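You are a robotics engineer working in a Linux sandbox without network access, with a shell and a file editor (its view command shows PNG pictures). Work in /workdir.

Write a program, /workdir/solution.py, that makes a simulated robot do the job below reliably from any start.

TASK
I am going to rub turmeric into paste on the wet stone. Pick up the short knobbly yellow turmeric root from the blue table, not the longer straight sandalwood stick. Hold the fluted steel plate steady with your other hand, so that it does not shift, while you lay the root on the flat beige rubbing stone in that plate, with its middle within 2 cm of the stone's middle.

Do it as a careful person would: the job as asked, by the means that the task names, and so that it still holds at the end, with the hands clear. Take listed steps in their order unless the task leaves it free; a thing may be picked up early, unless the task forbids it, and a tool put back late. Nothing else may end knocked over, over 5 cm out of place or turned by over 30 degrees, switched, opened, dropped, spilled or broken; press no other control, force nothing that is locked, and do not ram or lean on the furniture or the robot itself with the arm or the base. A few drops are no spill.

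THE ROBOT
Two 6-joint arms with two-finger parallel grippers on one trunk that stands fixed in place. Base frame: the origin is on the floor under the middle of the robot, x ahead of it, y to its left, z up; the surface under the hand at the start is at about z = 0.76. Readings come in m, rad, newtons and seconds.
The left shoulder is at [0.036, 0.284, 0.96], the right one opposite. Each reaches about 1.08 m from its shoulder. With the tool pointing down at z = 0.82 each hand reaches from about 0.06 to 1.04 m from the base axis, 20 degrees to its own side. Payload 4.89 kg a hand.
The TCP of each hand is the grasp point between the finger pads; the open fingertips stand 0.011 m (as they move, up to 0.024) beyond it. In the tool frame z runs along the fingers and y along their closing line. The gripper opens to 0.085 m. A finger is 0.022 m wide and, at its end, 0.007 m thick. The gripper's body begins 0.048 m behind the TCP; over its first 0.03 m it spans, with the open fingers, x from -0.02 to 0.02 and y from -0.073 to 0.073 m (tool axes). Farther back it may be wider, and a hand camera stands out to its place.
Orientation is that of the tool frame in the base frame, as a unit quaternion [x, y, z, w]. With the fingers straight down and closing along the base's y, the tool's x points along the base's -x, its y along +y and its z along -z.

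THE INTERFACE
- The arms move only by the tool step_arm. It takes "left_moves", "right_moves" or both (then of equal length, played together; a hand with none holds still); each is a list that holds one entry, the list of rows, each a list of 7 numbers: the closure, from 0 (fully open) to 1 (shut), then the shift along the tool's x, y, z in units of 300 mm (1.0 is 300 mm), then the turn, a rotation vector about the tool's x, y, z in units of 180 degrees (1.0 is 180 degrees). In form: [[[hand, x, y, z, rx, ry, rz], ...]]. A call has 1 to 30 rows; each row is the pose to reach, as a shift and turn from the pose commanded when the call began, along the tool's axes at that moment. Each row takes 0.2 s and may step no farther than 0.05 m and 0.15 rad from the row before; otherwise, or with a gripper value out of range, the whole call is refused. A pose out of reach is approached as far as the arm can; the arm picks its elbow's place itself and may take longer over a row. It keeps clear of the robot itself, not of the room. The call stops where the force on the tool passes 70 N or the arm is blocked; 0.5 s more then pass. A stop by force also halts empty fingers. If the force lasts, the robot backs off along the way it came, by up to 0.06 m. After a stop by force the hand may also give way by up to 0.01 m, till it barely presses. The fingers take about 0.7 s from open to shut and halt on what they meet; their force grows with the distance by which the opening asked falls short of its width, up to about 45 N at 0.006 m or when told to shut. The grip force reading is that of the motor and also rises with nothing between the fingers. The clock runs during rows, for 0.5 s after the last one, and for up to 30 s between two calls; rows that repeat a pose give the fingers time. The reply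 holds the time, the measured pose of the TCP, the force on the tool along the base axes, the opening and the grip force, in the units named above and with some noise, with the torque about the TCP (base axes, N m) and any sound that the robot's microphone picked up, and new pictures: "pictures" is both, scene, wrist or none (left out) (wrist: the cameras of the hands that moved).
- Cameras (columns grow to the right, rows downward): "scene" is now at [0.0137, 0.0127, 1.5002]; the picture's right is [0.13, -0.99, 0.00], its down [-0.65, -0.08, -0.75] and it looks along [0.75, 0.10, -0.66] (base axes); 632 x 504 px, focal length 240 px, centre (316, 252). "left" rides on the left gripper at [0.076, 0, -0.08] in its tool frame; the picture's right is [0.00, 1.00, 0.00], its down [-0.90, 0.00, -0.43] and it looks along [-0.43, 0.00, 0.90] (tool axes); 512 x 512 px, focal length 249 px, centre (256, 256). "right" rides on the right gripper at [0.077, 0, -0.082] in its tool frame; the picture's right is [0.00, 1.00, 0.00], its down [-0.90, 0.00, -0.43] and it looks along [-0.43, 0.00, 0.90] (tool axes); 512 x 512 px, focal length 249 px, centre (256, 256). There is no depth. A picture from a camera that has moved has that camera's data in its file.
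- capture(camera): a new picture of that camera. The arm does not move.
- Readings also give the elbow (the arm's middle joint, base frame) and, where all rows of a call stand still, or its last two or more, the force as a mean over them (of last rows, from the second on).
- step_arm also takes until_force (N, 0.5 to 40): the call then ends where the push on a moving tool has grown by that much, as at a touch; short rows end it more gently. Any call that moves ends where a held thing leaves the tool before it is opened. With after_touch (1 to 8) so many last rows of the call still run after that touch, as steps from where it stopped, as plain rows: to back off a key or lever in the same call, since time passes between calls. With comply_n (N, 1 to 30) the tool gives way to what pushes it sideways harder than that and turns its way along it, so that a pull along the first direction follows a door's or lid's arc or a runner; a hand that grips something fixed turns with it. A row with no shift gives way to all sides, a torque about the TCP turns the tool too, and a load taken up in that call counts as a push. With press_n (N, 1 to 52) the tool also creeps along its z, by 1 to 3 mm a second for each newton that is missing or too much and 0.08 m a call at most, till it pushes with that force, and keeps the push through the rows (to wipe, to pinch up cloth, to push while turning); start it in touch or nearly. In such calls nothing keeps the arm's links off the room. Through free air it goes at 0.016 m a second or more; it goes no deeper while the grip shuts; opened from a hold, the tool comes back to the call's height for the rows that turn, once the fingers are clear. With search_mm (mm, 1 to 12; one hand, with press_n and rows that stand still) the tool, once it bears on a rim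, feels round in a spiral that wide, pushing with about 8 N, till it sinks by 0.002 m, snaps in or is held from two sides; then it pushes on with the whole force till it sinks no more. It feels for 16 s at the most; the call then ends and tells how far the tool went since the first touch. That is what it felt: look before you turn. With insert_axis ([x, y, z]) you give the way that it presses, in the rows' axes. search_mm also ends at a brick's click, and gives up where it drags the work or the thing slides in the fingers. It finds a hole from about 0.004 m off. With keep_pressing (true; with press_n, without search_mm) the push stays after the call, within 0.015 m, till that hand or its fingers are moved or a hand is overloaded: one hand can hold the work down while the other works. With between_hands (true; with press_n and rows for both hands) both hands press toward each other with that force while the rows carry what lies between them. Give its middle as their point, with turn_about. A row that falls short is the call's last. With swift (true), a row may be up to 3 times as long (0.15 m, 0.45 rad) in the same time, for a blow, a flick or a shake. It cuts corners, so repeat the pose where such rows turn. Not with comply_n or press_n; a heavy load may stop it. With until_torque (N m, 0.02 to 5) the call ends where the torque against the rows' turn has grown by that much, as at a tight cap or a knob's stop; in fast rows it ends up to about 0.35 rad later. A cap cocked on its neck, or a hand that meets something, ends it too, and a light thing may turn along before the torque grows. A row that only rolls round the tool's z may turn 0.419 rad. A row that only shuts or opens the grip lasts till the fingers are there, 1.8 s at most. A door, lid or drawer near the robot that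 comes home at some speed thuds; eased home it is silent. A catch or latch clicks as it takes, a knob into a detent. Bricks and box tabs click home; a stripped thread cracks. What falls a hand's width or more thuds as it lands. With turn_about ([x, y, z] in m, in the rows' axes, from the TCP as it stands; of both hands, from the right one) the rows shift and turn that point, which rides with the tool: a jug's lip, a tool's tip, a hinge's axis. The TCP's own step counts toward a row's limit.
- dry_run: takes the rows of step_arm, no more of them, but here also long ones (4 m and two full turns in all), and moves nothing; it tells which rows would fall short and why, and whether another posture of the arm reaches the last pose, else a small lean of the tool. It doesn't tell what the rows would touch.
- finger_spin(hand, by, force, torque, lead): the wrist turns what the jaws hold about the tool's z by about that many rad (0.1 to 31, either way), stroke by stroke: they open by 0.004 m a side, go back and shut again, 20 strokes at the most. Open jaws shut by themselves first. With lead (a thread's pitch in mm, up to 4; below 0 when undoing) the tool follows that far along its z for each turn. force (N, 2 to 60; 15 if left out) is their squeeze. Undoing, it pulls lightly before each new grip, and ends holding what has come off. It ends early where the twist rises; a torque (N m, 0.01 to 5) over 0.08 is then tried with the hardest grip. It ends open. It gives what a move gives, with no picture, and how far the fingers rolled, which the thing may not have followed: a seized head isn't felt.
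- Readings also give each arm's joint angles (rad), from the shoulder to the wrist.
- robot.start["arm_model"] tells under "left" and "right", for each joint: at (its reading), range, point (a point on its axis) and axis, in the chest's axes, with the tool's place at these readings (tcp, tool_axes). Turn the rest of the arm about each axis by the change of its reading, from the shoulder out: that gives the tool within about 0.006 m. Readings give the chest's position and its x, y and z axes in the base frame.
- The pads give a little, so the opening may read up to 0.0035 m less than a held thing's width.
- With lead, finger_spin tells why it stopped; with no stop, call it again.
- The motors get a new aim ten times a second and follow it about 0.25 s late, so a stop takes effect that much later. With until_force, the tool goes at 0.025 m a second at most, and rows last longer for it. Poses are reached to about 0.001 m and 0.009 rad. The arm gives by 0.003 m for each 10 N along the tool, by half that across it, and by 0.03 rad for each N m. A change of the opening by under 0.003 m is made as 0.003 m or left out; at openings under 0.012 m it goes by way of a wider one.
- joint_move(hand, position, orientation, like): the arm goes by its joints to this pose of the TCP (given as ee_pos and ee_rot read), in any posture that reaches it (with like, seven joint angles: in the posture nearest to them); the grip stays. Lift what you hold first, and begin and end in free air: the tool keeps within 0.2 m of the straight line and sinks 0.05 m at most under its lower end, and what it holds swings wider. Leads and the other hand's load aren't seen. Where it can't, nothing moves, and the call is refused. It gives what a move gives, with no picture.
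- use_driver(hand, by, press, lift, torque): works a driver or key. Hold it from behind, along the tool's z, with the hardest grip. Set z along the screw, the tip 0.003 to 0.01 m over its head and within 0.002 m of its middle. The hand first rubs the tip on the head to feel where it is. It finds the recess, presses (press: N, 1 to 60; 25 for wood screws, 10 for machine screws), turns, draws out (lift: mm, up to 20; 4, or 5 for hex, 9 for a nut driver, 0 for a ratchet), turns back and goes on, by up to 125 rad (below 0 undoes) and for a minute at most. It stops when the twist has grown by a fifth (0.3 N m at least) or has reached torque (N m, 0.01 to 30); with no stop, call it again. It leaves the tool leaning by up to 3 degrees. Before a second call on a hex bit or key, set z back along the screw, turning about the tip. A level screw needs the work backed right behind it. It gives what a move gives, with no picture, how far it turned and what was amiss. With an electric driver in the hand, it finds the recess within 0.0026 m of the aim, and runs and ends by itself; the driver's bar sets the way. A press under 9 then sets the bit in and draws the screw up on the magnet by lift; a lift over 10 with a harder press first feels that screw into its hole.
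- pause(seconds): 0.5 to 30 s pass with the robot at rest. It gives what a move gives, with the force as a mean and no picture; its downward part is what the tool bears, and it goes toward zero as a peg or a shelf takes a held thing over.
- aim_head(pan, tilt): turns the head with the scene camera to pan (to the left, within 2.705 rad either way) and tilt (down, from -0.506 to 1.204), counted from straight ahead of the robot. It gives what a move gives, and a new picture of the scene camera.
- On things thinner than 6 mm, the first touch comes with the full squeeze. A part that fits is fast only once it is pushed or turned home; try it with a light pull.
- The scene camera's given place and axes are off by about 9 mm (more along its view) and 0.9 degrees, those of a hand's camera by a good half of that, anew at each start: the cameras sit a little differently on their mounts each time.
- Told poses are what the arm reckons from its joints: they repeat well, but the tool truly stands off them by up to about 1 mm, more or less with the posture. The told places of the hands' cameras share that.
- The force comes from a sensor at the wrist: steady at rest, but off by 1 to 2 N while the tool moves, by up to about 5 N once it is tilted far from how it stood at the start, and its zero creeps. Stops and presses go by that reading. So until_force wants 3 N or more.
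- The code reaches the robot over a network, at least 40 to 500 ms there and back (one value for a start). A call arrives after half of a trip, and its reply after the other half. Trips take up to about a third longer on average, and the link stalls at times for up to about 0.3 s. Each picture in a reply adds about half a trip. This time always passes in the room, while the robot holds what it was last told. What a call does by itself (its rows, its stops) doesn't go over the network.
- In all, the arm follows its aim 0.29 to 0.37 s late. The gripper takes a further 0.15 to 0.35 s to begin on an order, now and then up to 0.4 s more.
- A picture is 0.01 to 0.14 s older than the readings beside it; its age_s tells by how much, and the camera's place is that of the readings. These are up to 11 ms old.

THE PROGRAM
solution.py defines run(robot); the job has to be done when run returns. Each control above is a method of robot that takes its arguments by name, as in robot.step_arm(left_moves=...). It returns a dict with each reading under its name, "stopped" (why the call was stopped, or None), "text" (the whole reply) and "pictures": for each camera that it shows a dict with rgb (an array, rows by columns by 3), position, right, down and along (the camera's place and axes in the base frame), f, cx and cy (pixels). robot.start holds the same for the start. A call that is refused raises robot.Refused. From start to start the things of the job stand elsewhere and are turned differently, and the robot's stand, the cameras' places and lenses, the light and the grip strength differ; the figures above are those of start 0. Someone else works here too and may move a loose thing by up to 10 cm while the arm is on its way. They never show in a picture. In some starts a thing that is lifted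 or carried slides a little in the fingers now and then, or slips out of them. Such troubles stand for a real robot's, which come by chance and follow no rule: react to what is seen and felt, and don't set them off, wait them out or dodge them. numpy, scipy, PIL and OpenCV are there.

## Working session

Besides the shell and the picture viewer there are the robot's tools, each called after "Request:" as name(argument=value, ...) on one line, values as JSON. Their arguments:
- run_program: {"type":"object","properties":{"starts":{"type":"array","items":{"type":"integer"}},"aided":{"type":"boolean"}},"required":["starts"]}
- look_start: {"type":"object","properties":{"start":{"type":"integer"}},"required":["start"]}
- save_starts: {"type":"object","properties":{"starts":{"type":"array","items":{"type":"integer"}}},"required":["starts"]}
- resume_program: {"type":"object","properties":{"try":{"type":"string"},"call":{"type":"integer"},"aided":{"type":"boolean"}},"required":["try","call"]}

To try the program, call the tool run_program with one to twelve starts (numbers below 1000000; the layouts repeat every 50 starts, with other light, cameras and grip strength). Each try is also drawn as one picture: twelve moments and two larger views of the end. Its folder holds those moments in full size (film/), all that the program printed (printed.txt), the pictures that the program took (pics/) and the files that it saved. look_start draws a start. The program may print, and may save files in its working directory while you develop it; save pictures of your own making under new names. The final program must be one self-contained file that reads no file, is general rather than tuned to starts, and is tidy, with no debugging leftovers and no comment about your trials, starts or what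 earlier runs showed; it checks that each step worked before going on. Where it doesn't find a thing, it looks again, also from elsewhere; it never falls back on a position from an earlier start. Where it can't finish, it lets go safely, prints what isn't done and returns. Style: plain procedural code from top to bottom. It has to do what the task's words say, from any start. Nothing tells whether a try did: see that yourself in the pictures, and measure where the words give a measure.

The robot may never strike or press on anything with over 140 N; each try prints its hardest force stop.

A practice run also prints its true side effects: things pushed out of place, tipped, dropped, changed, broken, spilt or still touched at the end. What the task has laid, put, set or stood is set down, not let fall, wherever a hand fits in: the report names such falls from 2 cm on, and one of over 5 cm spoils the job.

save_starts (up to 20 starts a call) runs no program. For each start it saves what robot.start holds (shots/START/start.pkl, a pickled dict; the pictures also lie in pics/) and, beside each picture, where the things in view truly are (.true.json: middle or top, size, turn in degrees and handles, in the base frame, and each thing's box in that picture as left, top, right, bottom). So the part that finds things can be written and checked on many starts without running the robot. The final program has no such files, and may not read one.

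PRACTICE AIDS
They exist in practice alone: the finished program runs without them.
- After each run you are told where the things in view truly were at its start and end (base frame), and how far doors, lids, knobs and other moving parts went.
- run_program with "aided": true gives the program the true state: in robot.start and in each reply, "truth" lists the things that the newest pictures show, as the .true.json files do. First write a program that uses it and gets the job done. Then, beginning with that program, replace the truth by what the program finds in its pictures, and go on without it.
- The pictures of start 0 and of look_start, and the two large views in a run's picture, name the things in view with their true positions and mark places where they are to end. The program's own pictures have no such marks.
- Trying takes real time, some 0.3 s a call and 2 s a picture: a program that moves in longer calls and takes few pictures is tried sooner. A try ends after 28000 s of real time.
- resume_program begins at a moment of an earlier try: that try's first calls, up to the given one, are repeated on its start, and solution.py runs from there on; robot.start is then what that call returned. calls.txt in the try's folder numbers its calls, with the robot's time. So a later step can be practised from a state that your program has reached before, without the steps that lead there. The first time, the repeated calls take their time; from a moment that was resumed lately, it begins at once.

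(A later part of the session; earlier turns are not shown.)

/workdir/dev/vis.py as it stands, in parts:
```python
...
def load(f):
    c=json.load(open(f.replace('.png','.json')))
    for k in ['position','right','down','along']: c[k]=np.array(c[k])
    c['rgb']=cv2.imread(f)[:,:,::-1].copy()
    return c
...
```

Request:
run_program(starts=[1,2,3,4,6,7,11,16], aided=true)

```text
start 1: the program ran to its end; ended at 73 s after 44 calls; force stops 0; side effects: none; picture: runs/010_start1/film.png
truly, at the start (base frame, m): turmeric root middle [0.806, 0.112, 0.767], turned -90.0 degrees; fluted steel plate middle [0.975, -0.151, 0.771], turned -90.0 degrees; rubbing stone top [0.968, -0.159, 0.775], turned -90.0 degrees; small steel bowl middle [0.945, -0.405, 0.775], turned -90.0 degrees; rubbing stone middle [0.975, -0.158, 0.769], turned -90.0 degrees; face-pack spatula middle [0.945, -0.486, 0.764], turned 7.0 degrees; right table drawer middle [0.777, -0.465, 0.645], slid to 0.0 (shut 0.0, open 0.3); teaspoon middle [0.955, -0.535, 0.767], turned -4.0 degrees; almond middle [0.9, 0.211, 0.764], turned 30.0 degrees; left table drawer middle [0.777, 0.165, 0.645], slid to 0.0 (shut 0.0, open 0.3); almond middle [0.895, 0.064, 0.764], turned -50.0 degrees
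truly, at the end (base frame, m): fluted steel plate middle [0.976, -0.152, 0.771], turned -90.0 degrees; rubbing stone top [0.969, -0.159, 0.775], turned -90.0 degrees; right table drawer middle [0.777, -0.465, 0.645], slid to 0.0 (shut 0.0, open 0.3)
truly, parts that move: right table drawer slides from 0 (shut) to 300 (open) mm: 0 at the start, 0 to 0 on the way, 0 at the end; left table drawer slides from 0 (shut) to 300 (open) mm: 0 at the start, 0 to 0 on the way, 0 at the end; dial turns from 0 (shut) to 355 (open) degrees: 0 at the start, 0 to 0 on the way, 0 at the end
0.4, 1.0] w 0.0404 0.0  
    right 26.6 [0.8062, 0.1096, 0.7872] F [-1.2, -0.3, 0.9] w 0.0173 0.1  
    right 28.1 [0.8062, 0.1096, 0.7872] F [-1.4, -0.5, 0.9] w 0.0144 0.1  
    right 30.0 [0.8062, 0.1096, 0.7872] F [-1.3, -0.4, 1.0] w 0.0137 8.7  
    right 31.3 [0.8064, 0.1096, 0.8247] F [-2.1, -0.6, 0.3] w 0.0137 8.7  
    right 35.0 [0.7875, -0.2501, 0.8263] F [-0.1, -0.7, 1.1] w 0.0137 9.0  
    left 39.4 [0.8607, -0.0815, 0.9067] F [-1.9, 2.1, -0.1] w 0.0199 0.2  
  look left plate_far root [0.789, -0.249, 0.805] -153.0 1 plate [0.975, -0.151, 0.771] -90.0 0
    left 41.0 [0.8746, -0.0877, 0.813] F [-1.8, 1.9, -0.2] w 0.0199 0.1  
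  look left plate_near root [0.79, -0.249, 0.805] -153.0 1 plate [0.975, -0.151, 0.771] -90.0 0
    left 43.4 [0.8922, -0.099, 0.792] F [-1.6, 2.1, 0.0] w 0.0199 0.0 {'until_force': 4.0} 
    left 45.1 [0.8929, -0.0993, 0.7922] F [-1.5, 2.2, 0.1] w 0.0108 0.2  
    left 47.0 [0.8927, -0.0995, 0.7919] F [-2.6, 2.1, -0.1] w 0.006 33.7  
    right 48.5 [0.8713, -0.2057, 0.827] F [-0.7, 0.3, 0.9] w 0.0137 8.7  
  look right stone root [0.873, -0.204, 0.806] -153.0 1 plate [0.976, -0.152, 0.771] -90.0 0
    right 50.3 [0.9665, -0.1601, 0.8262] F [-0.7, -0.3, 0.8] w 0.0137 8.7  
  look right held root [0.968, -0.159, 0.805] -153.0 1 plate [0.976, -0.152, 0.771] -90.0 0
    right 51.9 [0.9674, -0.16, 0.8102] F [0.0, -0.4, 0.9] w 0.0137 9.2 {'until_force': 5.0} 
    right 54.3 [0.9675, -0.1602, 0.8019] F [-0.7, -0.5, 1.0] w 0.0137 9.5 {'until_force': 4.0} stopped in row 9 (right hand): the force on the tool changed by as much as was asked; the 
  touch error -0.0014533416615456485
    right 56.2 [0.9676, -0.1602, 0.8022] F [-1.0, -0.5, 0.7] w 0.04 0.0  
    right 57.5 [0.9675, -0.1604, 0.8422] F [0.1, -0.3, 1.5] w 0.04 0.1  
    right 59.0 [0.9143, -0.1888, 0.8817] F [0.3, -0.5, 1.5] w 0.0852 0.1  
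  look right laid root [0.969, -0.159, 0.782] -153.0 0 plate [0.976, -0.152, 0.771] -90.0 0
The root lies 0 mm from the stone's middle.
    left 61.0 [0.893, -0.0993, 0.7914] F [-1.6, 2.2, 0.4] w 0.0199 0.0  
    left 62.9 [0.8687, -0.0834, 0.8191] F [-1.7, 1.6, -0.3] w 0.0199 0.0  
    left 64.2 [0.8684, -0.0842, 0.8798] F [-1.6, 2.0, -0.4] w 0.0199 0.1  
    left 68.5 [0.5471, 0.5491, 0.9798] F [-0.6, -0.5, -0.2] w 0.0852 0.1  
    right 72.6 [0.5496, -0.5507, 0.9805] F [-0.4, 0.4, -0.5] w 0.0852 0.0  
  look scene end root [0.969, -0.159, 0.782] -153.0 0 plate [0.976, -0.152, 0.771] -90.0 0
Done: the turmeric root lies on the stone.

start 2: the program ran to its end; ended at 84 s after 45 calls; force stops 0; side effects: none; picture: runs/010_start2/film.png
truly, at the start (base frame, m): turmeric root middle [0.678, 0.022, 0.767], turned -90.0 degrees; fluted steel plate middle [0.925, -0.101, 0.771], turned -90.0 degrees; rubbing stone top [0.918, -0.109, 0.775], turned -90.0 degrees; almond middle [0.85, 0.261, 0.764], turned 30.0 degrees; almond middle [0.845, 0.114, 0.764], turned -50.0 degrees; almond middle [0.88, 0.178, 0.768], turned 105.0 degrees; wide steel bowl middle [0.895, 0.175, 0.776], turned -90.0 degrees; almond middle [0.898, 0.191, 0.768], turned 80.0 degrees; almond middle [0.895, 0.161, 0.768], turned -70.0 degrees; almond middle [0.915, 0.174, 0.768], turned -85.0 degrees; left table drawer middle [0.727, 0.215, 0.645], slid to 0.0 (shut 0.0, open 0.3); nutmeg middle [0.92, 0.32, 0.769], turned -70.0 degrees; sandalwood stick middle [0.99, 0.265, 0.768], turned 10.0 degrees; hand mirror middle [0.89, 0.5, 0.766], turned -82.0 degrees
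truly, at the end (base frame, m): turmeric root middle [0.919, -0.108, 0.782], turned -148.0 degrees; fluted steel plate middle [0.926, -0.102, 0.771], turned -90.0 degrees; rubbing stone top [0.919, -0.109, 0.775], turned -90.0 degrees; right table drawer middle [0.727, -0.415, 0.645], slid to 0.0 (shut 0.0, open 0.3); hand mirror middle [0.89, 0.5, 0.766], turned -82.0 degrees; face-pack spatula middle [0.895, -0.436, 0.764], turned 7.0 degrees; lid middle [0.95, -0.57, 0.8], turned -90.0 degrees; teaspoon middle [0.905, -0.485, 0.767], turned -4.0 degrees; small steel bowl middle [0.895, -0.355, 0.775], turned -90.0 degrees
truly, parts that move: left table drawer slides from 0 (shut) to 300 (open) mm: 0 at the start, 0 to 0 on the way, 0 at the end; right table drawer slides from 0 (shut) to 300 (open) mm: 0 at the start, 0 to 0 on the way, 0 at the end; dial turns from 0 (shut) to 355 (open) degrees: 0 at the start, 0 to 0 on the way, 0 at the end
0.0173 0.1  
    right 31.9 [0.6771, 0.0196, 0.7882] F [-1.2, -1.3, 0.0] w 0.0144 0.3  
    right 33.8 [0.6771, 0.0196, 0.7882] F [-0.9, -1.5, 0.0] w 0.0139 4.1  
    right 35.9 [0.6771, 0.0196, 0.7882] F [-1.2, -1.2, 0.0] w 0.0137 11.3  
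    right 37.3 [0.6775, 0.0196, 0.8256] F [-1.0, -1.2, -0.5] w 0.0137 11.6  
    right 40.2 [0.7437, -0.2128, 0.8266] F [-0.3, -0.1, 0.0] w 0.0137 11.4  
    left 44.9 [0.8111, -0.0318, 0.9072] F [1.0, -0.2, -0.8] w 0.0204 0.0  
  look left plate_far root [0.746, -0.211, 0.805] -149.0 0 plate [0.925, -0.101, 0.771] -90.0 0
    left 47.0 [0.823, -0.0399, 0.8124] F [0.8, -0.5, -0.5] w 0.0204 0.0  
  look left plate_near root [0.746, -0.212, 0.805] -149.0 0 plate [0.925, -0.101, 0.771] -90.0 0
    left 50.0 [0.842, -0.0503, 0.7922] F [0.7, -0.3, -0.6] w 0.0204 0.2 {'until_force': 4.0} 
    left 52.0 [0.842, -0.0503, 0.7921] F [0.9, -0.2, -0.6] w 0.0112 0.1  
    left 54.4 [0.8419, -0.0504, 0.7919] F [0.0, -0.3, -0.5] w 0.0065 19.0  
    right 56.0 [0.8251, -0.162, 0.8256] F [-0.5, -0.4, 0.3] w 0.0137 10.8  
  look right stone root [0.827, -0.161, 0.804] -148.0 0 plate [0.926, -0.102, 0.771] -90.0 0
    right 58.3 [0.9168, -0.1106, 0.8269] F [-0.7, -0.2, 0.4] w 0.0137 11.3  
  look right held root [0.919, -0.11, 0.805] -148.0 1 plate [0.926, -0.102, 0.771] -90.0 0
    right 60.3 [0.9169, -0.1097, 0.8104] F [-0.3, 0.0, 0.3] w 0.0137 10.9 {'until_force': 5.0} 
    right 62.7 [0.917, -0.1094, 0.8034] F [-0.1, 0.0, 1.4] w 0.0137 11.3 {'until_force': 4.0} stopped in row 8 (right hand): the force on the tool changed by as much as was asked; the 
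  touch error 4.6658338454408366e-05
    right 65.0 [0.917, -0.1094, 0.8034] F [-0.1, -0.1, 0.9] w 0.0396 0.1  
    right 66.4 [0.9171, -0.1097, 0.8433] F [0.4, -0.1, 0.1] w 0.04 0.0  
    right 68.7 [0.8664, -0.1408, 0.8837] F [-0.3, -0.1, 0.1] w 0.0848 0.1  
  look right laid root [0.919, -0.108, 0.782] -148.0 0 plate [0.926, -0.102, 0.771] -90.0 0
The root lies 1 mm from the stone's middle.
    left 71.1 [0.8419, -0.0505, 0.7915] F [0.8, 0.1, -0.1] w 0.0199 0.1  
    left 73.2 [0.8171, -0.0359, 0.8188] F [1.1, -0.3, -0.8] w 0.0199 0.1  
    left 74.7 [0.8168, -0.0358, 0.8803] F [1.1, -0.2, -0.6] w 0.0199 0.1  
    left 78.9 [0.5496, 0.5505, 0.9781] F [-0.3, -0.1, 0.4] w 0.0852 0.0  
    right 83.2 [0.5481, -0.5494, 0.9793] F [0.1, 0.7, 0.3] w 0.0848 0.0  
  look scene end root [0.919, -0.108, 0.782] -148.0 0 plate [0.926, -0.102, 0.771] -90.0 0
Done: the turmeric root lies on the stone.

start 3: the program ran to its end; ended at 73 s after 44 calls; force stops 0; side effects: none; picture: runs/010_start3/film.png
truly, at the start (base frame, m): turmeric root middle [0.735, -0.06, 0.767], turned -90.0 degrees; fluted steel plate middle [0.975, -0.101, 0.771], turned -90.0 degrees; rubbing stone top [0.968, -0.109, 0.775], turned -90.0 degrees; almond middle [0.9, 0.261, 0.764], turned 30.0 degrees; almond middle [0.895, 0.114, 0.764], turned -50.0 degrees; almond middle [0.93, 0.178, 0.768], turned 105.0 degrees; wide steel bowl middle [0.945, 0.175, 0.776], turned -90.0 degrees; almond middle [0.948, 0.191, 0.768], turned 80.0 degrees; almond middle [0.945, 0.161, 0.768], turned -70.0 degrees; almond middle [0.965, 0.174, 0.768], turned -85.0 degrees; nutmeg middle [0.97, 0.32, 0.769], turned -70.0 degrees; left table drawer middle [0.777, 0.215, 0.645],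 slid to 0.0 (shut 0.0, open 0.3); hand mirror middle [0.94, 0.5, 0.766], turned -82.0 degrees; sandalwood stick middle [1.04, 0.265, 0.768], turned 10.0 degrees
truly, at the end (base frame, m): fluted steel plate middle [0.976, -0.102, 0.771], turned -90.0 degrees; rubbing stone top [0.969, -0.109, 0.775], turned -90.0 degrees; right table drawer middle [0.777, -0.415, 0.645], slid to 0.0 (shut 0.0, open 0.3)
truly, parts that move: left table drawer slides from 0 (shut) to 300 (open) mm: 0 at the start, 0 to 0 on the way, 0 at the end; right table drawer slides from 0 (shut) to 300 (open) mm: 0 at the start, 0 to 0 on the way, 0 at the end; dial turns from 0 (shut) to 355 (open) degrees: 0 at the start, 0 to 0 on the way, 0 at the end
-0.5] w 0.0403 0.0  
    right 27.1 [0.7355, -0.063, 0.7881] F [0.1, 0.7, -0.2] w 0.0173 0.1  
    right 28.6 [0.7355, -0.063, 0.7881] F [0.2, 0.6, -0.2] w 0.0144 0.5  
    right 30.6 [0.7355, -0.063, 0.7881] F [0.1, 0.7, -0.1] w 0.0137 10.1  
    right 31.9 [0.7352, -0.0631, 0.8249] F [0.4, 0.3, -0.8] w 0.0137 10.2  
    right 34.4 [0.7921, -0.2096, 0.827] F [-0.4, -0.2, -0.7] w 0.0137 10.3  
    left 38.9 [0.858, -0.0356, 0.9072] F [2.1, 0.1, 1.6] w 0.0196 0.1  
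  look left plate_far root [0.795, -0.208, 0.806] -149.0 0 plate [0.975, -0.101, 0.771] -90.0 0
    left 40.5 [0.8725, -0.0422, 0.8125] F [2.1, -0.6, 1.6] w 0.0196 0.1  
  look left plate_near root [0.795, -0.208, 0.805] -149.0 0 plate [0.975, -0.101, 0.771] -90.0 0
    left 42.9 [0.8897, -0.0526, 0.7912] F [1.9, -0.5, 2.0] w 0.0196 0.1 {'until_force': 4.0} 
    left 44.8 [0.8896, -0.0525, 0.7922] F [1.8, -0.4, 1.6] w 0.0104 0.1  
    left 46.7 [0.8896, -0.0525, 0.7921] F [1.5, -0.2, 2.0] w 0.0065 41.7  
    right 48.2 [0.8746, -0.1613, 0.827] F [-0.5, -0.6, -0.3] w 0.0137 10.1  
  look right stone root [0.877, -0.16, 0.805] -149.0 0 plate [0.976, -0.102, 0.771] -90.0 0
    right 50.1 [0.9666, -0.1101, 0.8258] F [-0.8, -0.4, -1.1] w 0.0137 10.0  
  look right held root [0.97, -0.109, 0.804] -149.0 0 plate [0.976, -0.101, 0.771] -90.0 0
    right 51.7 [0.9659, -0.1101, 0.8099] F [-0.4, -0.2, 0.0] w 0.0137 10.0 {'until_force': 5.0} 
    right 54.1 [0.966, -0.1101, 0.8032] F [-0.1, -0.7, 0.6] w 0.0137 10.2 {'until_force': 4.0} stopped in row 9 (right hand): the force on the tool changed by as much as was asked; the 
  touch error -0.0001533416615455696
    right 56.0 [0.966, -0.1101, 0.8032] F [-0.2, -0.7, -0.2] w 0.0396 0.0  
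    right 57.3 [0.9656, -0.1104, 0.843] F [-0.5, -0.2, -0.9] w 0.0396 0.0  
    right 58.8 [0.9141, -0.1406, 0.8827] F [-0.3, -0.3, -0.4] w 0.0851 0.1  
  look right laid root [0.969, -0.109, 0.782] -149.0 0 plate [0.976, -0.102, 0.771] -90.0 0
The root lies 0 mm from the stone's middle.
    left 61.1 [0.8899, -0.0528, 0.7916] F [1.8, -0.3, 1.9] w 0.02 0.0  
    left 63.0 [0.8647, -0.0383, 0.8194] F [2.5, -0.5, 1.4] w 0.02 0.1  
    left 64.3 [0.8648, -0.0391, 0.8798] F [2.1, -0.3, 1.0] w 0.02 0.0  
    left 68.4 [0.5514, 0.5506, 0.9816] F [0.4, -0.2, -0.7] w 0.0851 0.0  
    right 72.5 [0.5483, -0.5486, 0.9827] F [0.2, 0.0, 0.4] w 0.0851 0.2  
  look scene end root [0.969, -0.109, 0.782] -149.0 0 plate [0.976, -0.102, 0.771] -90.0 0
Done: the turmeric root lies on the stone.

start 4: the program ran to its end; ended at 74 s after 44 calls; force stops 0; side effects: none; picture: runs/010_start4/film.png
truly, at the start (base frame, m): turmeric root middle [0.662, -0.153, 0.767], turned -90.0 degrees; fluted steel plate middle [1.025, -0.151, 0.771], turned -90.0 degrees; rubbing stone top [1.018, -0.159, 0.775], turned -90.0 degrees
truly, at the end (base frame, m): fluted steel plate middle [1.026, -0.151, 0.771], turned -90.0 degrees; rubbing stone top [1.018, -0.159, 0.775], turned -90.0 degrees; right table drawer middle [0.827, -0.465, 0.645], slid to 0.0 (shut 0.0, open 0.3)
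truly, parts that move: left table drawer slides from 0 (shut) to 300 (open) mm: 0 at the start, 0 to 0 on the way, 0 at the end; right table drawer slides from 0 (shut) to 300 (open) mm: 0 at the start, 0 to 0 on the way, 0 at the end; dial turns from 0 (shut) to 355 (open) degrees: 0 at the start, 0 to 0 on the way, 0 at the end
 -0.1552, 0.7882] F [0.1, 0.4, 0.8] w 0.04 0.2  
    right 27.1 [0.6621, -0.1552, 0.7882] F [0.2, 0.7, 1.1] w 0.018 0.1  
    right 28.7 [0.6621, -0.1552, 0.7882] F [-0.1, 0.7, 1.1] w 0.0149 0.0  
    right 30.2 [0.6621, -0.1552, 0.7882] F [0.0, 0.9, 1.0] w 0.0139 6.8  
    right 31.5 [0.6618, -0.1553, 0.8257] F [0.1, 1.2, 0.3] w 0.0139 6.1  
    right 34.0 [0.8363, -0.2472, 0.8263] F [-1.0, 1.1, -0.5] w 0.0139 6.8  
    left 38.8 [0.9095, -0.0831, 0.907] F [0.2, 0.0, 0.1] w 0.0201 0.1  
  look left plate_far root [0.838, -0.247, 0.805] -153.0 0 plate [1.025, -0.151, 0.771] -90.0 0
    left 40.4 [0.9231, -0.0912, 0.8127] F [0.6, 0.2, 0.8] w 0.0201 0.0  
  look left plate_near root [0.838, -0.246, 0.805] -153.0 0 plate [1.025, -0.151, 0.771] -90.0 0
    left 42.8 [0.9411, -0.101, 0.7916] F [0.5, -0.1, 1.2] w 0.0201 0.1 {'until_force': 4.0} 
    left 44.8 [0.9411, -0.1009, 0.7916] F [0.5, 0.1, 1.0] w 0.0109 0.0  
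    left 46.7 [0.9411, -0.1009, 0.7914] F [0.0, 0.3, 1.1] w 0.0065 27.6  
    right 48.2 [0.921, -0.2048, 0.826] F [-0.3, 0.3, 0.5] w 0.0139 5.9  
  look right stone root [0.923, -0.204, 0.804] -153.0 0 plate [1.026, -0.151, 0.771] -90.0 0
    right 50.1 [1.0153, -0.1594, 0.8259] F [-0.7, 0.3, -0.6] w 0.0139 6.6  
  look right held root [1.017, -0.159, 0.804] -153.0 0 plate [1.025, -0.151, 0.771] -90.0 0
    right 51.7 [1.0174, -0.1596, 0.8107] F [-0.2, 0.4, 0.1] w 0.0139 6.3 {'until_force': 5.0} 
    right 54.0 [1.017, -0.1596, 0.8035] F [0.2, 0.3, 1.1] w 0.0139 6.5 {'until_force': 4.0} stopped in row 9 (right hand): the force on the tool changed by as much as was asked; the 
  touch error 0.00014665833845439735
    right 56.1 [1.017, -0.1596, 0.8035] F [0.2, 0.3, 0.9] w 0.04 0.0  
    right 57.4 [1.017, -0.1596, 0.8432] F [0.0, 0.1, 0.0] w 0.04 0.0  
    right 59.6 [0.9626, -0.1866, 0.883] F [0.3, 0.2, -0.2] w 0.0853 0.0  
  look right laid root [1.019, -0.159, 0.782] -153.0 0 plate [1.026, -0.151, 0.771] -90.0 0
The root lies 1 mm from the stone's middle.
    left 61.6 [0.9412, -0.101, 0.7914] F [0.3, 0.2, 1.2] w 0.0201 0.1  
    left 63.6 [0.9164, -0.0855, 0.8193] F [0.2, 0.4, 0.6] w 0.0201 0.0  
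    left 64.9 [0.9162, -0.0855, 0.8795] F [0.2, -0.3, 0.4] w 0.0201 0.2  
    left 69.6 [0.5512, 0.5494, 0.9822] F [0.6, -0.3, 0.5] w 0.0849 0.0  
    right 73.7 [0.5502, -0.5511, 0.9794] F [0.0, 0.4, 0.1] w 0.0853 0.1  
  look scene end root [1.019, -0.159, 0.782] -153.0 0 plate [1.026, -0.151, 0.771] -90.0 0
Done: the turmeric root lies on the stone.

start 6: the program ran to its end; ended at 92 s after 44 calls; force stops 0; side effects: none; picture: runs/010_start6/film.png
truly, at the start (base frame, m): turmeric root middle [0.789, 0.268, 0.767], turned -90.0 degrees; fluted steel plate middle [0.975, -0.151, 0.771], turned -90.0 degrees; rubbing stone top [0.968, -0.159, 0.775], turned -90.0 degrees; small steel bowl middle [0.945, -0.405, 0.775], turned -90.0 degrees; almond middle [0.9, 0.211, 0.764], turned 30.0 degrees; face-pack spatula middle [0.945, -0.486, 0.764], turned 7.0 degrees; right table drawer middle [0.777, -0.465, 0.645], slid to 0.0 (shut 0.0, open 0.3); left table drawer middle [0.777, 0.165, 0.645], slid to 0.0 (shut 0.0, open 0.3); almond middle [0.895, 0.064, 0.764], turned -50.0 degrees; rubbing stone middle [0.975, -0.158, 0.769], turned -90.0 degrees; wide steel bowl middle [0.945, 0.125, 0.776], turned -90.0 degrees; almond middle [0.948, 0.141, 0.768], turned 80.0 degrees; teaspoon middle [0.955, -0.535, 0.767], turned -4.0 degrees; almond middle [0.945, 0.111, 0.768], turned -70.0 degrees; nutmeg middle [0.97, 0.27, 0.769], turned -70.0 degrees; almond middle [0.965, 0.124, 0.768], turned -85.0 degrees
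truly, at the end (base frame, m): turmeric root middle [0.969, -0.159, 0.782], turned -152.0 degrees; fluted steel plate middle [0.976, -0.151, 0.771], turned -90.0 degrees; rubbing stone top [0.968, -0.159, 0.775], turned -90.0 degrees; right table drawer middle [0.777, -0.465, 0.645], slid to 0.0 (shut 0.0, open 0.3); face-pack spatula middle [0.945, -0.486, 0.764], turned 7.0 degrees
truly, parts that move: right table drawer slides from 0 (shut) to 300 (open) mm: 0 at the start, 0 to 0 on the way, 0 at the end; left table drawer slides from 0 (shut) to 300 (open) mm: 0 at the start, 0 to 0 on the way, 0 at the end; dial turns from 0 (shut) to 355 (open) degrees: 0 at the start, 0 to 0 on the way, 0 at the end
.7, -0.5] w 0.0406 0.2  
    right 32.8 [0.7895, 0.2586, 0.7868] F [-0.5, -1.1, -0.7] w 0.0175 0.1  
    right 34.7 [0.7894, 0.2587, 0.7868] F [-0.2, -0.8, -0.6] w 0.0144 0.1  
    right 36.5 [0.7894, 0.2587, 0.7868] F [-0.4, -1.0, -0.5] w 0.0137 7.1  
    right 38.2 [0.7892, 0.2588, 0.8245] F [-0.5, -1.1, -0.8] w 0.0137 7.8  
    right 43.4 [0.7825, -0.2534, 0.8255] F [0.4, -0.1, 0.0] w 0.0137 7.2  
    left 49.0 [0.8626, -0.0792, 0.9066] F [0.0, 1.2, 0.0] w 0.0199 0.0  
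  look left plate_far root [0.791, -0.249, 0.805] -152.0 0 plate [0.975, -0.151, 0.771] -90.0 0
    left 52.3 [0.8744, -0.0888, 0.8129] F [0.5, 1.3, -0.3] w 0.0199 0.2  
  look left plate_near root [0.791, -0.249, 0.805] -152.0 0 plate [0.975, -0.151, 0.771] -90.0 0
    left 55.4 [0.8913, -0.0993, 0.792] F [0.1, 1.5, -0.8] w 0.0199 0.1 {'until_force': 4.0} 
    left 57.7 [0.8913, -0.0992, 0.792] F [-0.3, 1.5, -0.7] w 0.0109 0.1  
    left 59.9 [0.8913, -0.0992, 0.7919] F [-0.4, 1.6, -0.8] w 0.0062 30.0  
    right 61.8 [0.8652, -0.209, 0.8252] F [0.5, 0.1, -0.4] w 0.0137 7.4  
  look right stone root [0.873, -0.205, 0.805] -152.0 0 plate [0.976, -0.151, 0.771] -90.0 0
    right 64.3 [0.9596, -0.1631, 0.8259] F [0.5, -0.1, -0.5] w 0.0137 7.8  
  look right held root [0.967, -0.158, 0.805] -152.0 0 plate [0.976, -0.151, 0.771] -90.0 0
    right 66.7 [0.9612, -0.1639, 0.8095] F [0.5, 0.3, -0.2] w 0.0137 7.6 {'until_force': 5.0} 
    right 69.4 [0.9613, -0.1639, 0.802] F [0.8, -0.2, 0.4] w 0.0137 6.9 {'until_force': 4.0} stopped in row 9 (right hand): the force on the tool changed by as much as was asked; the 
  touch error -0.000338752562966782
    right 71.6 [0.9613, -0.1639, 0.802] F [0.7, -0.2, -0.3] w 0.0402 0.1  
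    right 73.3 [0.9614, -0.1639, 0.8417] F [-0.3, 0.4, -0.6] w 0.0402 0.0  
    right 75.1 [0.9076, -0.1921, 0.8814] F [0.8, 0.5, -0.4] w 0.085 0.1  
  look right laid root [0.969, -0.159, 0.782] -152.0 0 plate [0.976, -0.151, 0.771] -90.0 0
The root lies 1 mm from the stone's middle.
    left 77.8 [0.8914, -0.0993, 0.7918] F [0.0, 1.3, -0.8] w 0.0199 0.1  
    left 80.1 [0.8666, -0.0839, 0.8196] F [0.4, 0.9, -0.4] w 0.0199 0.1  
    left 81.8 [0.8669, -0.0845, 0.8798] F [0.4, 1.2, -0.5] w 0.0199 0.0  
    left 86.4 [0.5512, 0.5512, 0.9794] F [0.2, -0.6, 0.2] w 0.085 0.0  
    right 90.8 [0.5519, -0.5526, 0.9802] F [0.1, 0.4, -0.4] w 0.085 0.1  
  look scene end root [0.969, -0.159, 0.782] -152.0 0 plate [0.976, -0.151, 0.771] -90.0 0
Done: the turmeric root lies on the stone.

start 7: the program ran to its end; ended at 80 s after 44 calls; force stops 0; side effects: none; picture: runs/010_start7/film.png
truly, at the start (base frame, m): turmeric root middle [0.728, -0.025, 0.767], turned -90.0 degrees; fluted steel plate middle [1.025, -0.051, 0.771], turned -90.0 degrees; rubbing stone top [1.018, -0.059, 0.775], turned -90.0 degrees; right table drawer middle [0.827, -0.365, 0.645], slid to 0.0 (shut 0.0, open 0.3); almond middle [0.945, 0.164, 0.764], turned -50.0 degrees; almond middle [0.95, 0.311, 0.764], turned 30.0 degrees; small steel bowl middle [0.995, -0.305, 0.775], turned -90.0 degrees; face-pack spatula middle [0.995, -0.386, 0.764], turned 7.0 degrees; almond middle [0.98, 0.228, 0.768], turned 105.0 degrees; wide steel bowl middle [0.995, 0.225, 0.776], turned -90.0 degrees; almond middle [0.995, 0.211, 0.768], turned -70.0 degrees; almond middle [0.998, 0.241, 0.768], turned 80.0 degrees; left table drawer middle [0.827, 0.265, 0.645], slid to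 0.0 (shut 0.0, open 0.3); almond middle [1.015, 0.224, 0.768], turned -85.0 degrees
truly, at the end (base frame, m): fluted steel plate middle [1.025, -0.052, 0.771], turned -90.0 degrees; rubbing stone top [1.018, -0.059, 0.775], turned -90.0 degrees
truly, parts that move: right table drawer slides from 0 (shut) to 300 (open) mm: 0 at the start, 0 to 0 on the way, 0 at the end; left table drawer slides from 0 (shut) to 300 (open) mm: 0 at the start, 0 to 0 on the way, 0 at the end; dial turns from 0 (shut) to 355 (open) degrees: 0 at the start, 0 to 0 on the way, 0 at the end
 -0.0325, 0.7879] F [-0.1, 0.4, -0.6] w 0.0403 0.0  
    right 28.9 [0.7285, -0.0324, 0.7879] F [0.0, 0.5, -0.5] w 0.0173 0.1  
    right 30.6 [0.7285, -0.0324, 0.7879] F [0.1, 0.5, -0.5] w 0.0144 0.2  
    right 32.4 [0.7285, -0.0324, 0.7879] F [0.2, 0.5, -0.9] w 0.014 6.7  
    right 33.9 [0.7285, -0.0325, 0.8255] F [0.1, 0.7, -1.1] w 0.014 6.5  
    right 36.3 [0.8414, -0.1673, 0.8252] F [-0.7, 1.0, 0.0] w 0.014 6.6  
    left 41.5 [0.9066, 0.0089, 0.9066] F [0.3, 3.4, 1.3] w 0.0194 0.0  
  look left plate_far root [0.848, -0.163, 0.804] -148.0 1 plate [1.025, -0.051, 0.771] -90.0 0
    left 43.4 [0.9181, 0.0007, 0.8127] F [0.1, 3.1, 1.2] w 0.0194 0.0  
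  look left plate_near root [0.848, -0.163, 0.804] -148.0 1 plate [1.025, -0.051, 0.771] -90.0 0
    left 47.1 [0.9361, -0.0094, 0.7914] F [0.6, 3.2, 1.8] w 0.0194 0.0 {'until_force': 4.0} 
    left 49.1 [0.9361, -0.0094, 0.7915] F [0.3, 3.2, 1.5] w 0.0104 0.1  
    left 51.3 [0.9363, -0.0093, 0.7918] F [0.6, 3.7, 1.9] w 0.0061 22.9  
    right 53.0 [0.922, -0.116, 0.825] F [-0.4, 0.4, 0.0] w 0.014 7.0  
  look right stone root [0.928, -0.112, 0.804] -148.0 0 plate [1.025, -0.051, 0.771] -90.0 0
    right 55.2 [1.0118, -0.063, 0.8267] F [-0.3, 0.4, 0.2] w 0.014 6.4  
  look right held root [1.018, -0.059, 0.805] -147.0 1 plate [1.025, -0.051, 0.771] -90.0 0
    right 57.1 [1.0118, -0.0632, 0.8094] F [-0.4, 1.1, 0.5] w 0.014 6.7 {'until_force': 5.0} 
    right 59.6 [1.0118, -0.0632, 0.8029] F [-0.2, 0.9, 0.9] w 0.014 6.6 {'until_force': 4.0} stopped in row 9 (right hand): the force on the tool changed by as much as was asked; the 
  touch error 2.1434115058172054e-05
    right 61.6 [1.0118, -0.0632, 0.8029] F [-0.3, 0.9, 0.5] w 0.04 0.0  
    right 63.1 [1.0119, -0.0633, 0.8431] F [-0.4, 1.2, -0.2] w 0.04 0.0  
    right 64.7 [0.9616, -0.0956, 0.8824] F [0.0, 1.3, 0.3] w 0.0853 0.1  
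  look right laid root [1.018, -0.059, 0.782] -148.0 0 plate [1.025, -0.052, 0.771] -90.0 0
The root lies 0 mm from the stone's middle.
    left 67.3 [0.9366, -0.0092, 0.7919] F [0.0, 3.1, 1.5] w 0.0202 0.1  
    left 69.1 [0.9103, 0.0033, 0.8193] F [0.4, 3.1, 1.8] w 0.0202 0.0  
    left 70.6 [0.9105, 0.0032, 0.8795] F [0.1, 3.3, 0.7] w 0.0202 0.0  
    left 74.8 [0.5488, 0.5488, 0.9832] F [-0.4, 0.1, 0.2] w 0.0853 0.0  
    right 79.4 [0.5503, -0.551, 0.9785] F [0.1, 0.1, 0.1] w 0.0853 0.1  
  look scene end root [1.018, -0.059, 0.782] -148.0 0 plate [1.025, -0.052, 0.771] -90.0 0
Done: the turmeric root lies on the stone.

start 11: the program ran to its end; ended at 88 s after 44 calls; force stops 0; side effects: none; picture: runs/010_start11/film.png
truly, at the start (base frame, m): turmeric root middle [0.739, 0.318, 0.767], turned -90.0 degrees; fluted steel plate middle [0.975, -0.101, 0.771], turned -90.0 degrees; rubbing stone top [0.968, -0.109, 0.775], turned -90.0 degrees; small steel bowl middle [0.945, -0.355, 0.775], turned -90.0 degrees; face-pack spatula middle [0.945, -0.436, 0.764], turned 7.0 degrees; right table drawer middle [0.777, -0.415, 0.645], slid to 0.0 (shut 0.0, open 0.3); rubbing stone middle [0.975, -0.108, 0.769], turned -90.0 degrees; teaspoon middle [0.955, -0.485, 0.767], turned -4.0 degrees; left table drawer middle [0.777, 0.215, 0.645], slid to 0.0 (shut 0.0, open 0.3)
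truly, at the end (base frame, m): turmeric root middle [0.969, -0.11, 0.782], turned -149.0 degrees; fluted steel plate middle [0.976, -0.103, 0.771], turned -90.0 degrees; rubbing stone top [0.969, -0.111, 0.775], turned -90.0 degrees; right table drawer middle [0.777, -0.415, 0.645], slid to 0.0 (shut 0.0, open 0.3)
truly, parts that move: right table drawer slides from 0 (shut) to 300 (open) mm: 0 at the start, 0 to 0 on the way, 0 at the end; left table drawer slides from 0 (shut) to 300 (open) mm: 0 at the start, 0 to 0 on the way, 0 at the end; dial turns from 0 (shut) to 355 (open) degrees: 0 at the start, 0 to 0 on the way, 0 at the end
788] F [0.3, 0.3, -0.7] w 0.0405 0.0  
    right 31.3 [0.7386, 0.311, 0.788] F [0.8, 0.5, -0.6] w 0.0177 0.1  
    right 33.0 [0.7386, 0.311, 0.788] F [0.7, 0.2, -0.8] w 0.0145 0.0  
    right 34.9 [0.7386, 0.311, 0.788] F [0.5, 0.4, -0.5] w 0.0136 7.2  
    right 36.5 [0.7388, 0.3114, 0.8255] F [0.5, 0.6, -1.0] w 0.0136 7.5  
    right 41.9 [0.7878, -0.2119, 0.8244] F [-1.3, 1.5, 2.3] w 0.0136 7.6  
    left 47.3 [0.8595, -0.0342, 0.9062] F [0.1, 2.0, -1.3] w 0.0204 0.0  
  look left plate_far root [0.793, -0.209, 0.803] -149.0 0 plate [0.975, -0.101, 0.771] -90.0 0
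    left 49.4 [0.8719, -0.0416, 0.8134] F [0.5, 1.4, -0.5] w 0.0204 0.1  
  look left plate_near root [0.793, -0.209, 0.803] -149.0 0 plate [0.975, -0.101, 0.771] -90.0 0
    left 52.4 [0.8901, -0.0532, 0.7915] F [0.5, 1.1, -0.7] w 0.0204 0.1 {'until_force': 4.0} 
    left 54.5 [0.8901, -0.0532, 0.7915] F [0.4, 0.8, -0.9] w 0.0112 0.0  
    left 57.6 [0.8902, -0.0532, 0.7914] F [0.2, 0.8, -0.8] w 0.0065 32.2  
    right 59.3 [0.8702, -0.1633, 0.8265] F [-1.3, 1.5, 2.0] w 0.0136 7.2  
  look right stone root [0.876, -0.16, 0.805] -149.0 0 plate [0.976, -0.103, 0.771] -90.0 0
    right 61.7 [0.9626, -0.1134, 0.8255] F [-1.8, 1.1, 2.7] w 0.0136 7.1  
  look right held root [0.968, -0.11, 0.804] -149.0 0 plate [0.976, -0.103, 0.771] -90.0 0
    right 63.8 [0.9638, -0.1136, 0.8108] F [-1.0, 1.0, 2.7] w 0.0136 6.9 {'until_force': 5.0} 
    right 66.2 [0.9635, -0.1137, 0.8027] F [-0.9, 1.7, 3.0] w 0.0136 7.6 {'until_force': 4.0} stopped in row 8 (right hand): the force on the tool changed by as much as was asked; the 
  touch error -0.00017856588494180592
    right 68.4 [0.9635, -0.1136, 0.8028] F [-1.3, 1.4, 2.5] w 0.0399 0.1  
    right 69.9 [0.9638, -0.1141, 0.8429] F [-1.1, 1.3, 2.0] w 0.0399 0.1  
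    right 72.4 [0.9125, -0.144, 0.8833] F [-0.9, 1.3, 2.6] w 0.0852 0.0  
  look right laid root [0.969, -0.11, 0.782] -149.0 0 plate [0.976, -0.103, 0.771] -90.0 0
The root lies 1 mm from the stone's middle.
    left 74.9 [0.8904, -0.0542, 0.7908] F [0.2, 1.0, -0.7] w 0.0201 0.2  
    left 76.9 [0.8649, -0.0401, 0.8184] F [0.8, 0.9, -1.5] w 0.0201 0.0  
    left 78.4 [0.8649, -0.0403, 0.8794] F [0.1, 1.3, -1.4] w 0.0201 0.0  
    left 82.9 [0.551, 0.5502, 0.9808] F [0.3, 0.1, 0.1] w 0.0852 0.1  
    right 87.3 [0.5499, -0.5508, 0.9798] F [0.3, -0.5, -0.1] w 0.0852 0.1  
  look scene end root [0.969, -0.11, 0.782] -149.0 0 plate [0.976, -0.103, 0.771] -90.0 0
Done: the turmeric root lies on the stone.

start 16: the program ran to its end; ended at 85 s after 44 calls; force stops 0; side effects: none; picture: runs/010_start16/film.png
truly, at the start (base frame, m): turmeric root middle [0.729, 0.298, 0.767], turned -90.0 degrees; fluted steel plate middle [0.925, -0.101, 0.771], turned -90.0 degrees; rubbing stone top [0.918, -0.109, 0.775], turned -90.0 degrees; rubbing stone middle [0.925, -0.108, 0.769], turned -90.0 degrees; small steel bowl middle [0.895, -0.355, 0.775], turned -90.0 degrees; almond middle [0.85, 0.261, 0.764], turned 30.0 degrees; face-pack spatula middle [0.895, -0.436, 0.764], turned 7.0 degrees; almond middle [0.845, 0.114, 0.764], turned -50.0 degrees; right table drawer middle [0.727, -0.415, 0.645], slid to 0.0 (shut 0.0, open 0.3)
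truly, at the end (base frame, m): turmeric root middle [0.918, -0.109, 0.782], turned -148.0 degrees; fluted steel plate middle [0.925, -0.101, 0.771], turned -90.0 degrees; rubbing stone top [0.918, -0.109, 0.775], turned -90.0 degrees; right table drawer middle [0.727, -0.415, 0.645], slid to 0.0 (shut 0.0, open 0.3); hand mirror middle [0.89, 0.5, 0.766], turned -82.0 degrees; face-pack spatula middle [0.895, -0.436, 0.764], turned 7.0 degrees; lid middle [0.95, -0.57, 0.8], turned -90.0 degrees; teaspoon middle [0.905, -0.485, 0.767], turned -4.0 degrees; small steel bowl middle [0.895, -0.355, 0.775], turned -90.0 degrees
truly, parts that move: right table drawer slides from 0 (shut) to 300 (open) mm: 0 at the start, 0 to 0 on the way, 0 at the end; left table drawer slides from 0 (shut) to 300 (open) mm: 0 at the start, 0 to 0 on the way, 0 at the end; dial turns from 0 (shut) to 355 (open) degrees: 0 at the start, 0 to 0 on the way, 0 at the end
1.4, 0.0] w 0.04 0.0  
    right 30.7 [0.7288, 0.2935, 0.788] F [-0.1, -0.9, -0.4] w 0.0173 0.2  
    right 32.4 [0.7288, 0.2935, 0.788] F [-0.1, -1.4, -0.3] w 0.0144 0.1  
    right 34.5 [0.7288, 0.2935, 0.788] F [-0.2, -1.0, -0.4] w 0.0134 12.3  
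    right 36.0 [0.7289, 0.2934, 0.8254] F [0.0, -0.6, 0.5] w 0.0134 12.5  
    right 41.1 [0.7443, -0.2139, 0.8232] F [1.5, 0.2, -0.8] w 0.0134 12.7  
    left 46.5 [0.8115, -0.0313, 0.9068] F [-0.1, 0.1, 1.4] w 0.0198 0.0  
  look left plate_far root [0.748, -0.212, 0.802] -148.0 1 plate [0.925, -0.101, 0.771] -90.0 0
    left 49.5 [0.8227, -0.0403, 0.8122] F [-0.5, -0.2, 0.8] w 0.0198 0.0  
  look left plate_near root [0.748, -0.212, 0.802] -148.0 1 plate [0.925, -0.101, 0.771] -90.0 0
    left 52.3 [0.8416, -0.0506, 0.7921] F [-0.3, 0.7, 1.1] w 0.0198 0.0 {'until_force': 4.0} 
    left 54.2 [0.8415, -0.0507, 0.7921] F [-0.6, 0.4, 1.0] w 0.0112 0.1  
    left 56.5 [0.8415, -0.0508, 0.7921] F [-0.7, 0.3, 1.1] w 0.0064 42.2  
    right 58.2 [0.8233, -0.164, 0.8265] F [0.8, 0.9, -1.0] w 0.0134 12.7  
  look right stone root [0.827, -0.162, 0.805] -149.0 1 plate [0.925, -0.101, 0.771] -90.0 0
    right 60.5 [0.9133, -0.1115, 0.8263] F [1.5, 0.0, -1.2] w 0.0134 12.2  
  look right held root [0.917, -0.109, 0.805] -148.0 0 plate [0.925, -0.101, 0.771] -90.0 0
    right 62.5 [0.915, -0.1118, 0.8106] F [1.5, 0.8, -1.1] w 0.0134 12.6 {'until_force': 5.0} 
    right 64.9 [0.9147, -0.1119, 0.8033] F [1.3, 0.9, 0.1] w 0.0134 13.3 {'until_force': 4.0} stopped in row 8 (right hand): the force on the tool changed by as much as was asked; the 
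  touch error 8.237760728124766e-05
    right 67.0 [0.9147, -0.1118, 0.8033] F [1.9, 0.5, -0.3] w 0.0403 0.1  
    right 68.5 [0.915, -0.112, 0.8431] F [1.4, -0.2, -1.6] w 0.0403 0.0  
    right 70.2 [0.8635, -0.1436, 0.8829] F [0.7, 0.2, -1.0] w 0.0851 0.0  
  look right laid root [0.918, -0.109, 0.782] -148.0 0 plate [0.925, -0.101, 0.771] -90.0 0
The root lies 0 mm from the stone's middle.
    left 72.7 [0.8415, -0.0509, 0.7922] F [0.0, -0.1, 0.8] w 0.0198 0.1  
    left 74.8 [0.8166, -0.0361, 0.8195] F [0.2, 0.7, 0.9] w 0.0198 0.1  
    left 76.3 [0.8167, -0.0355, 0.8805] F [-0.3, 0.4, 0.3] w 0.0198 0.0  
    left 80.6 [0.5495, 0.5495, 0.9797] F [1.0, -0.2, 0.1] w 0.0851 0.1  
    right 84.9 [0.5487, -0.549, 0.9795] F [-0.2, -0.1, 0.3] w 0.0851 0.0  
  look scene end root [0.918, -0.109, 0.782] -148.0 0 plate [0.925, -0.101, 0.771] -90.0 0
Done: the turmeric root lies on the stone.
```

```bash
cd /workdir; cat > dev/data.py <<'E'
import pickle,glob,cv2,numpy as np,os
def dumps(pattern='runs/*/dump.pkl'):
    for f in sorted(glob.glob('/workdir/'+pattern)):
        yield f.split('/')[-2],pickle.load(open(f,'rb'))
def tile(ims,n,path='/workdir/viz/a.png'):
    ims=list(ims)
    while len(ims)%n: ims.append(ims[0]*0)
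    cv2.imwrite(path,np.vstack([np.hstack(ims[i:i+n]) for i in range(0,len(ims),n)])[:,:,::-1])
E
python3 -c "
import sys;sys.path.insert(0,'dev')
from data import *
cols=[]
for n,D in dumps('runs/010*/dump.pkl'):
    cols.append([cv2.resize(p['rgb'],(240,240),interpolation=cv2.INTER_AREA) for p in D if p['tag'] in ('calibrate','root0.09','plate_far','stone','laid')])
tile([c[i] for i in range(6) for c in cols],8)
"
```

```text
(no output)
```

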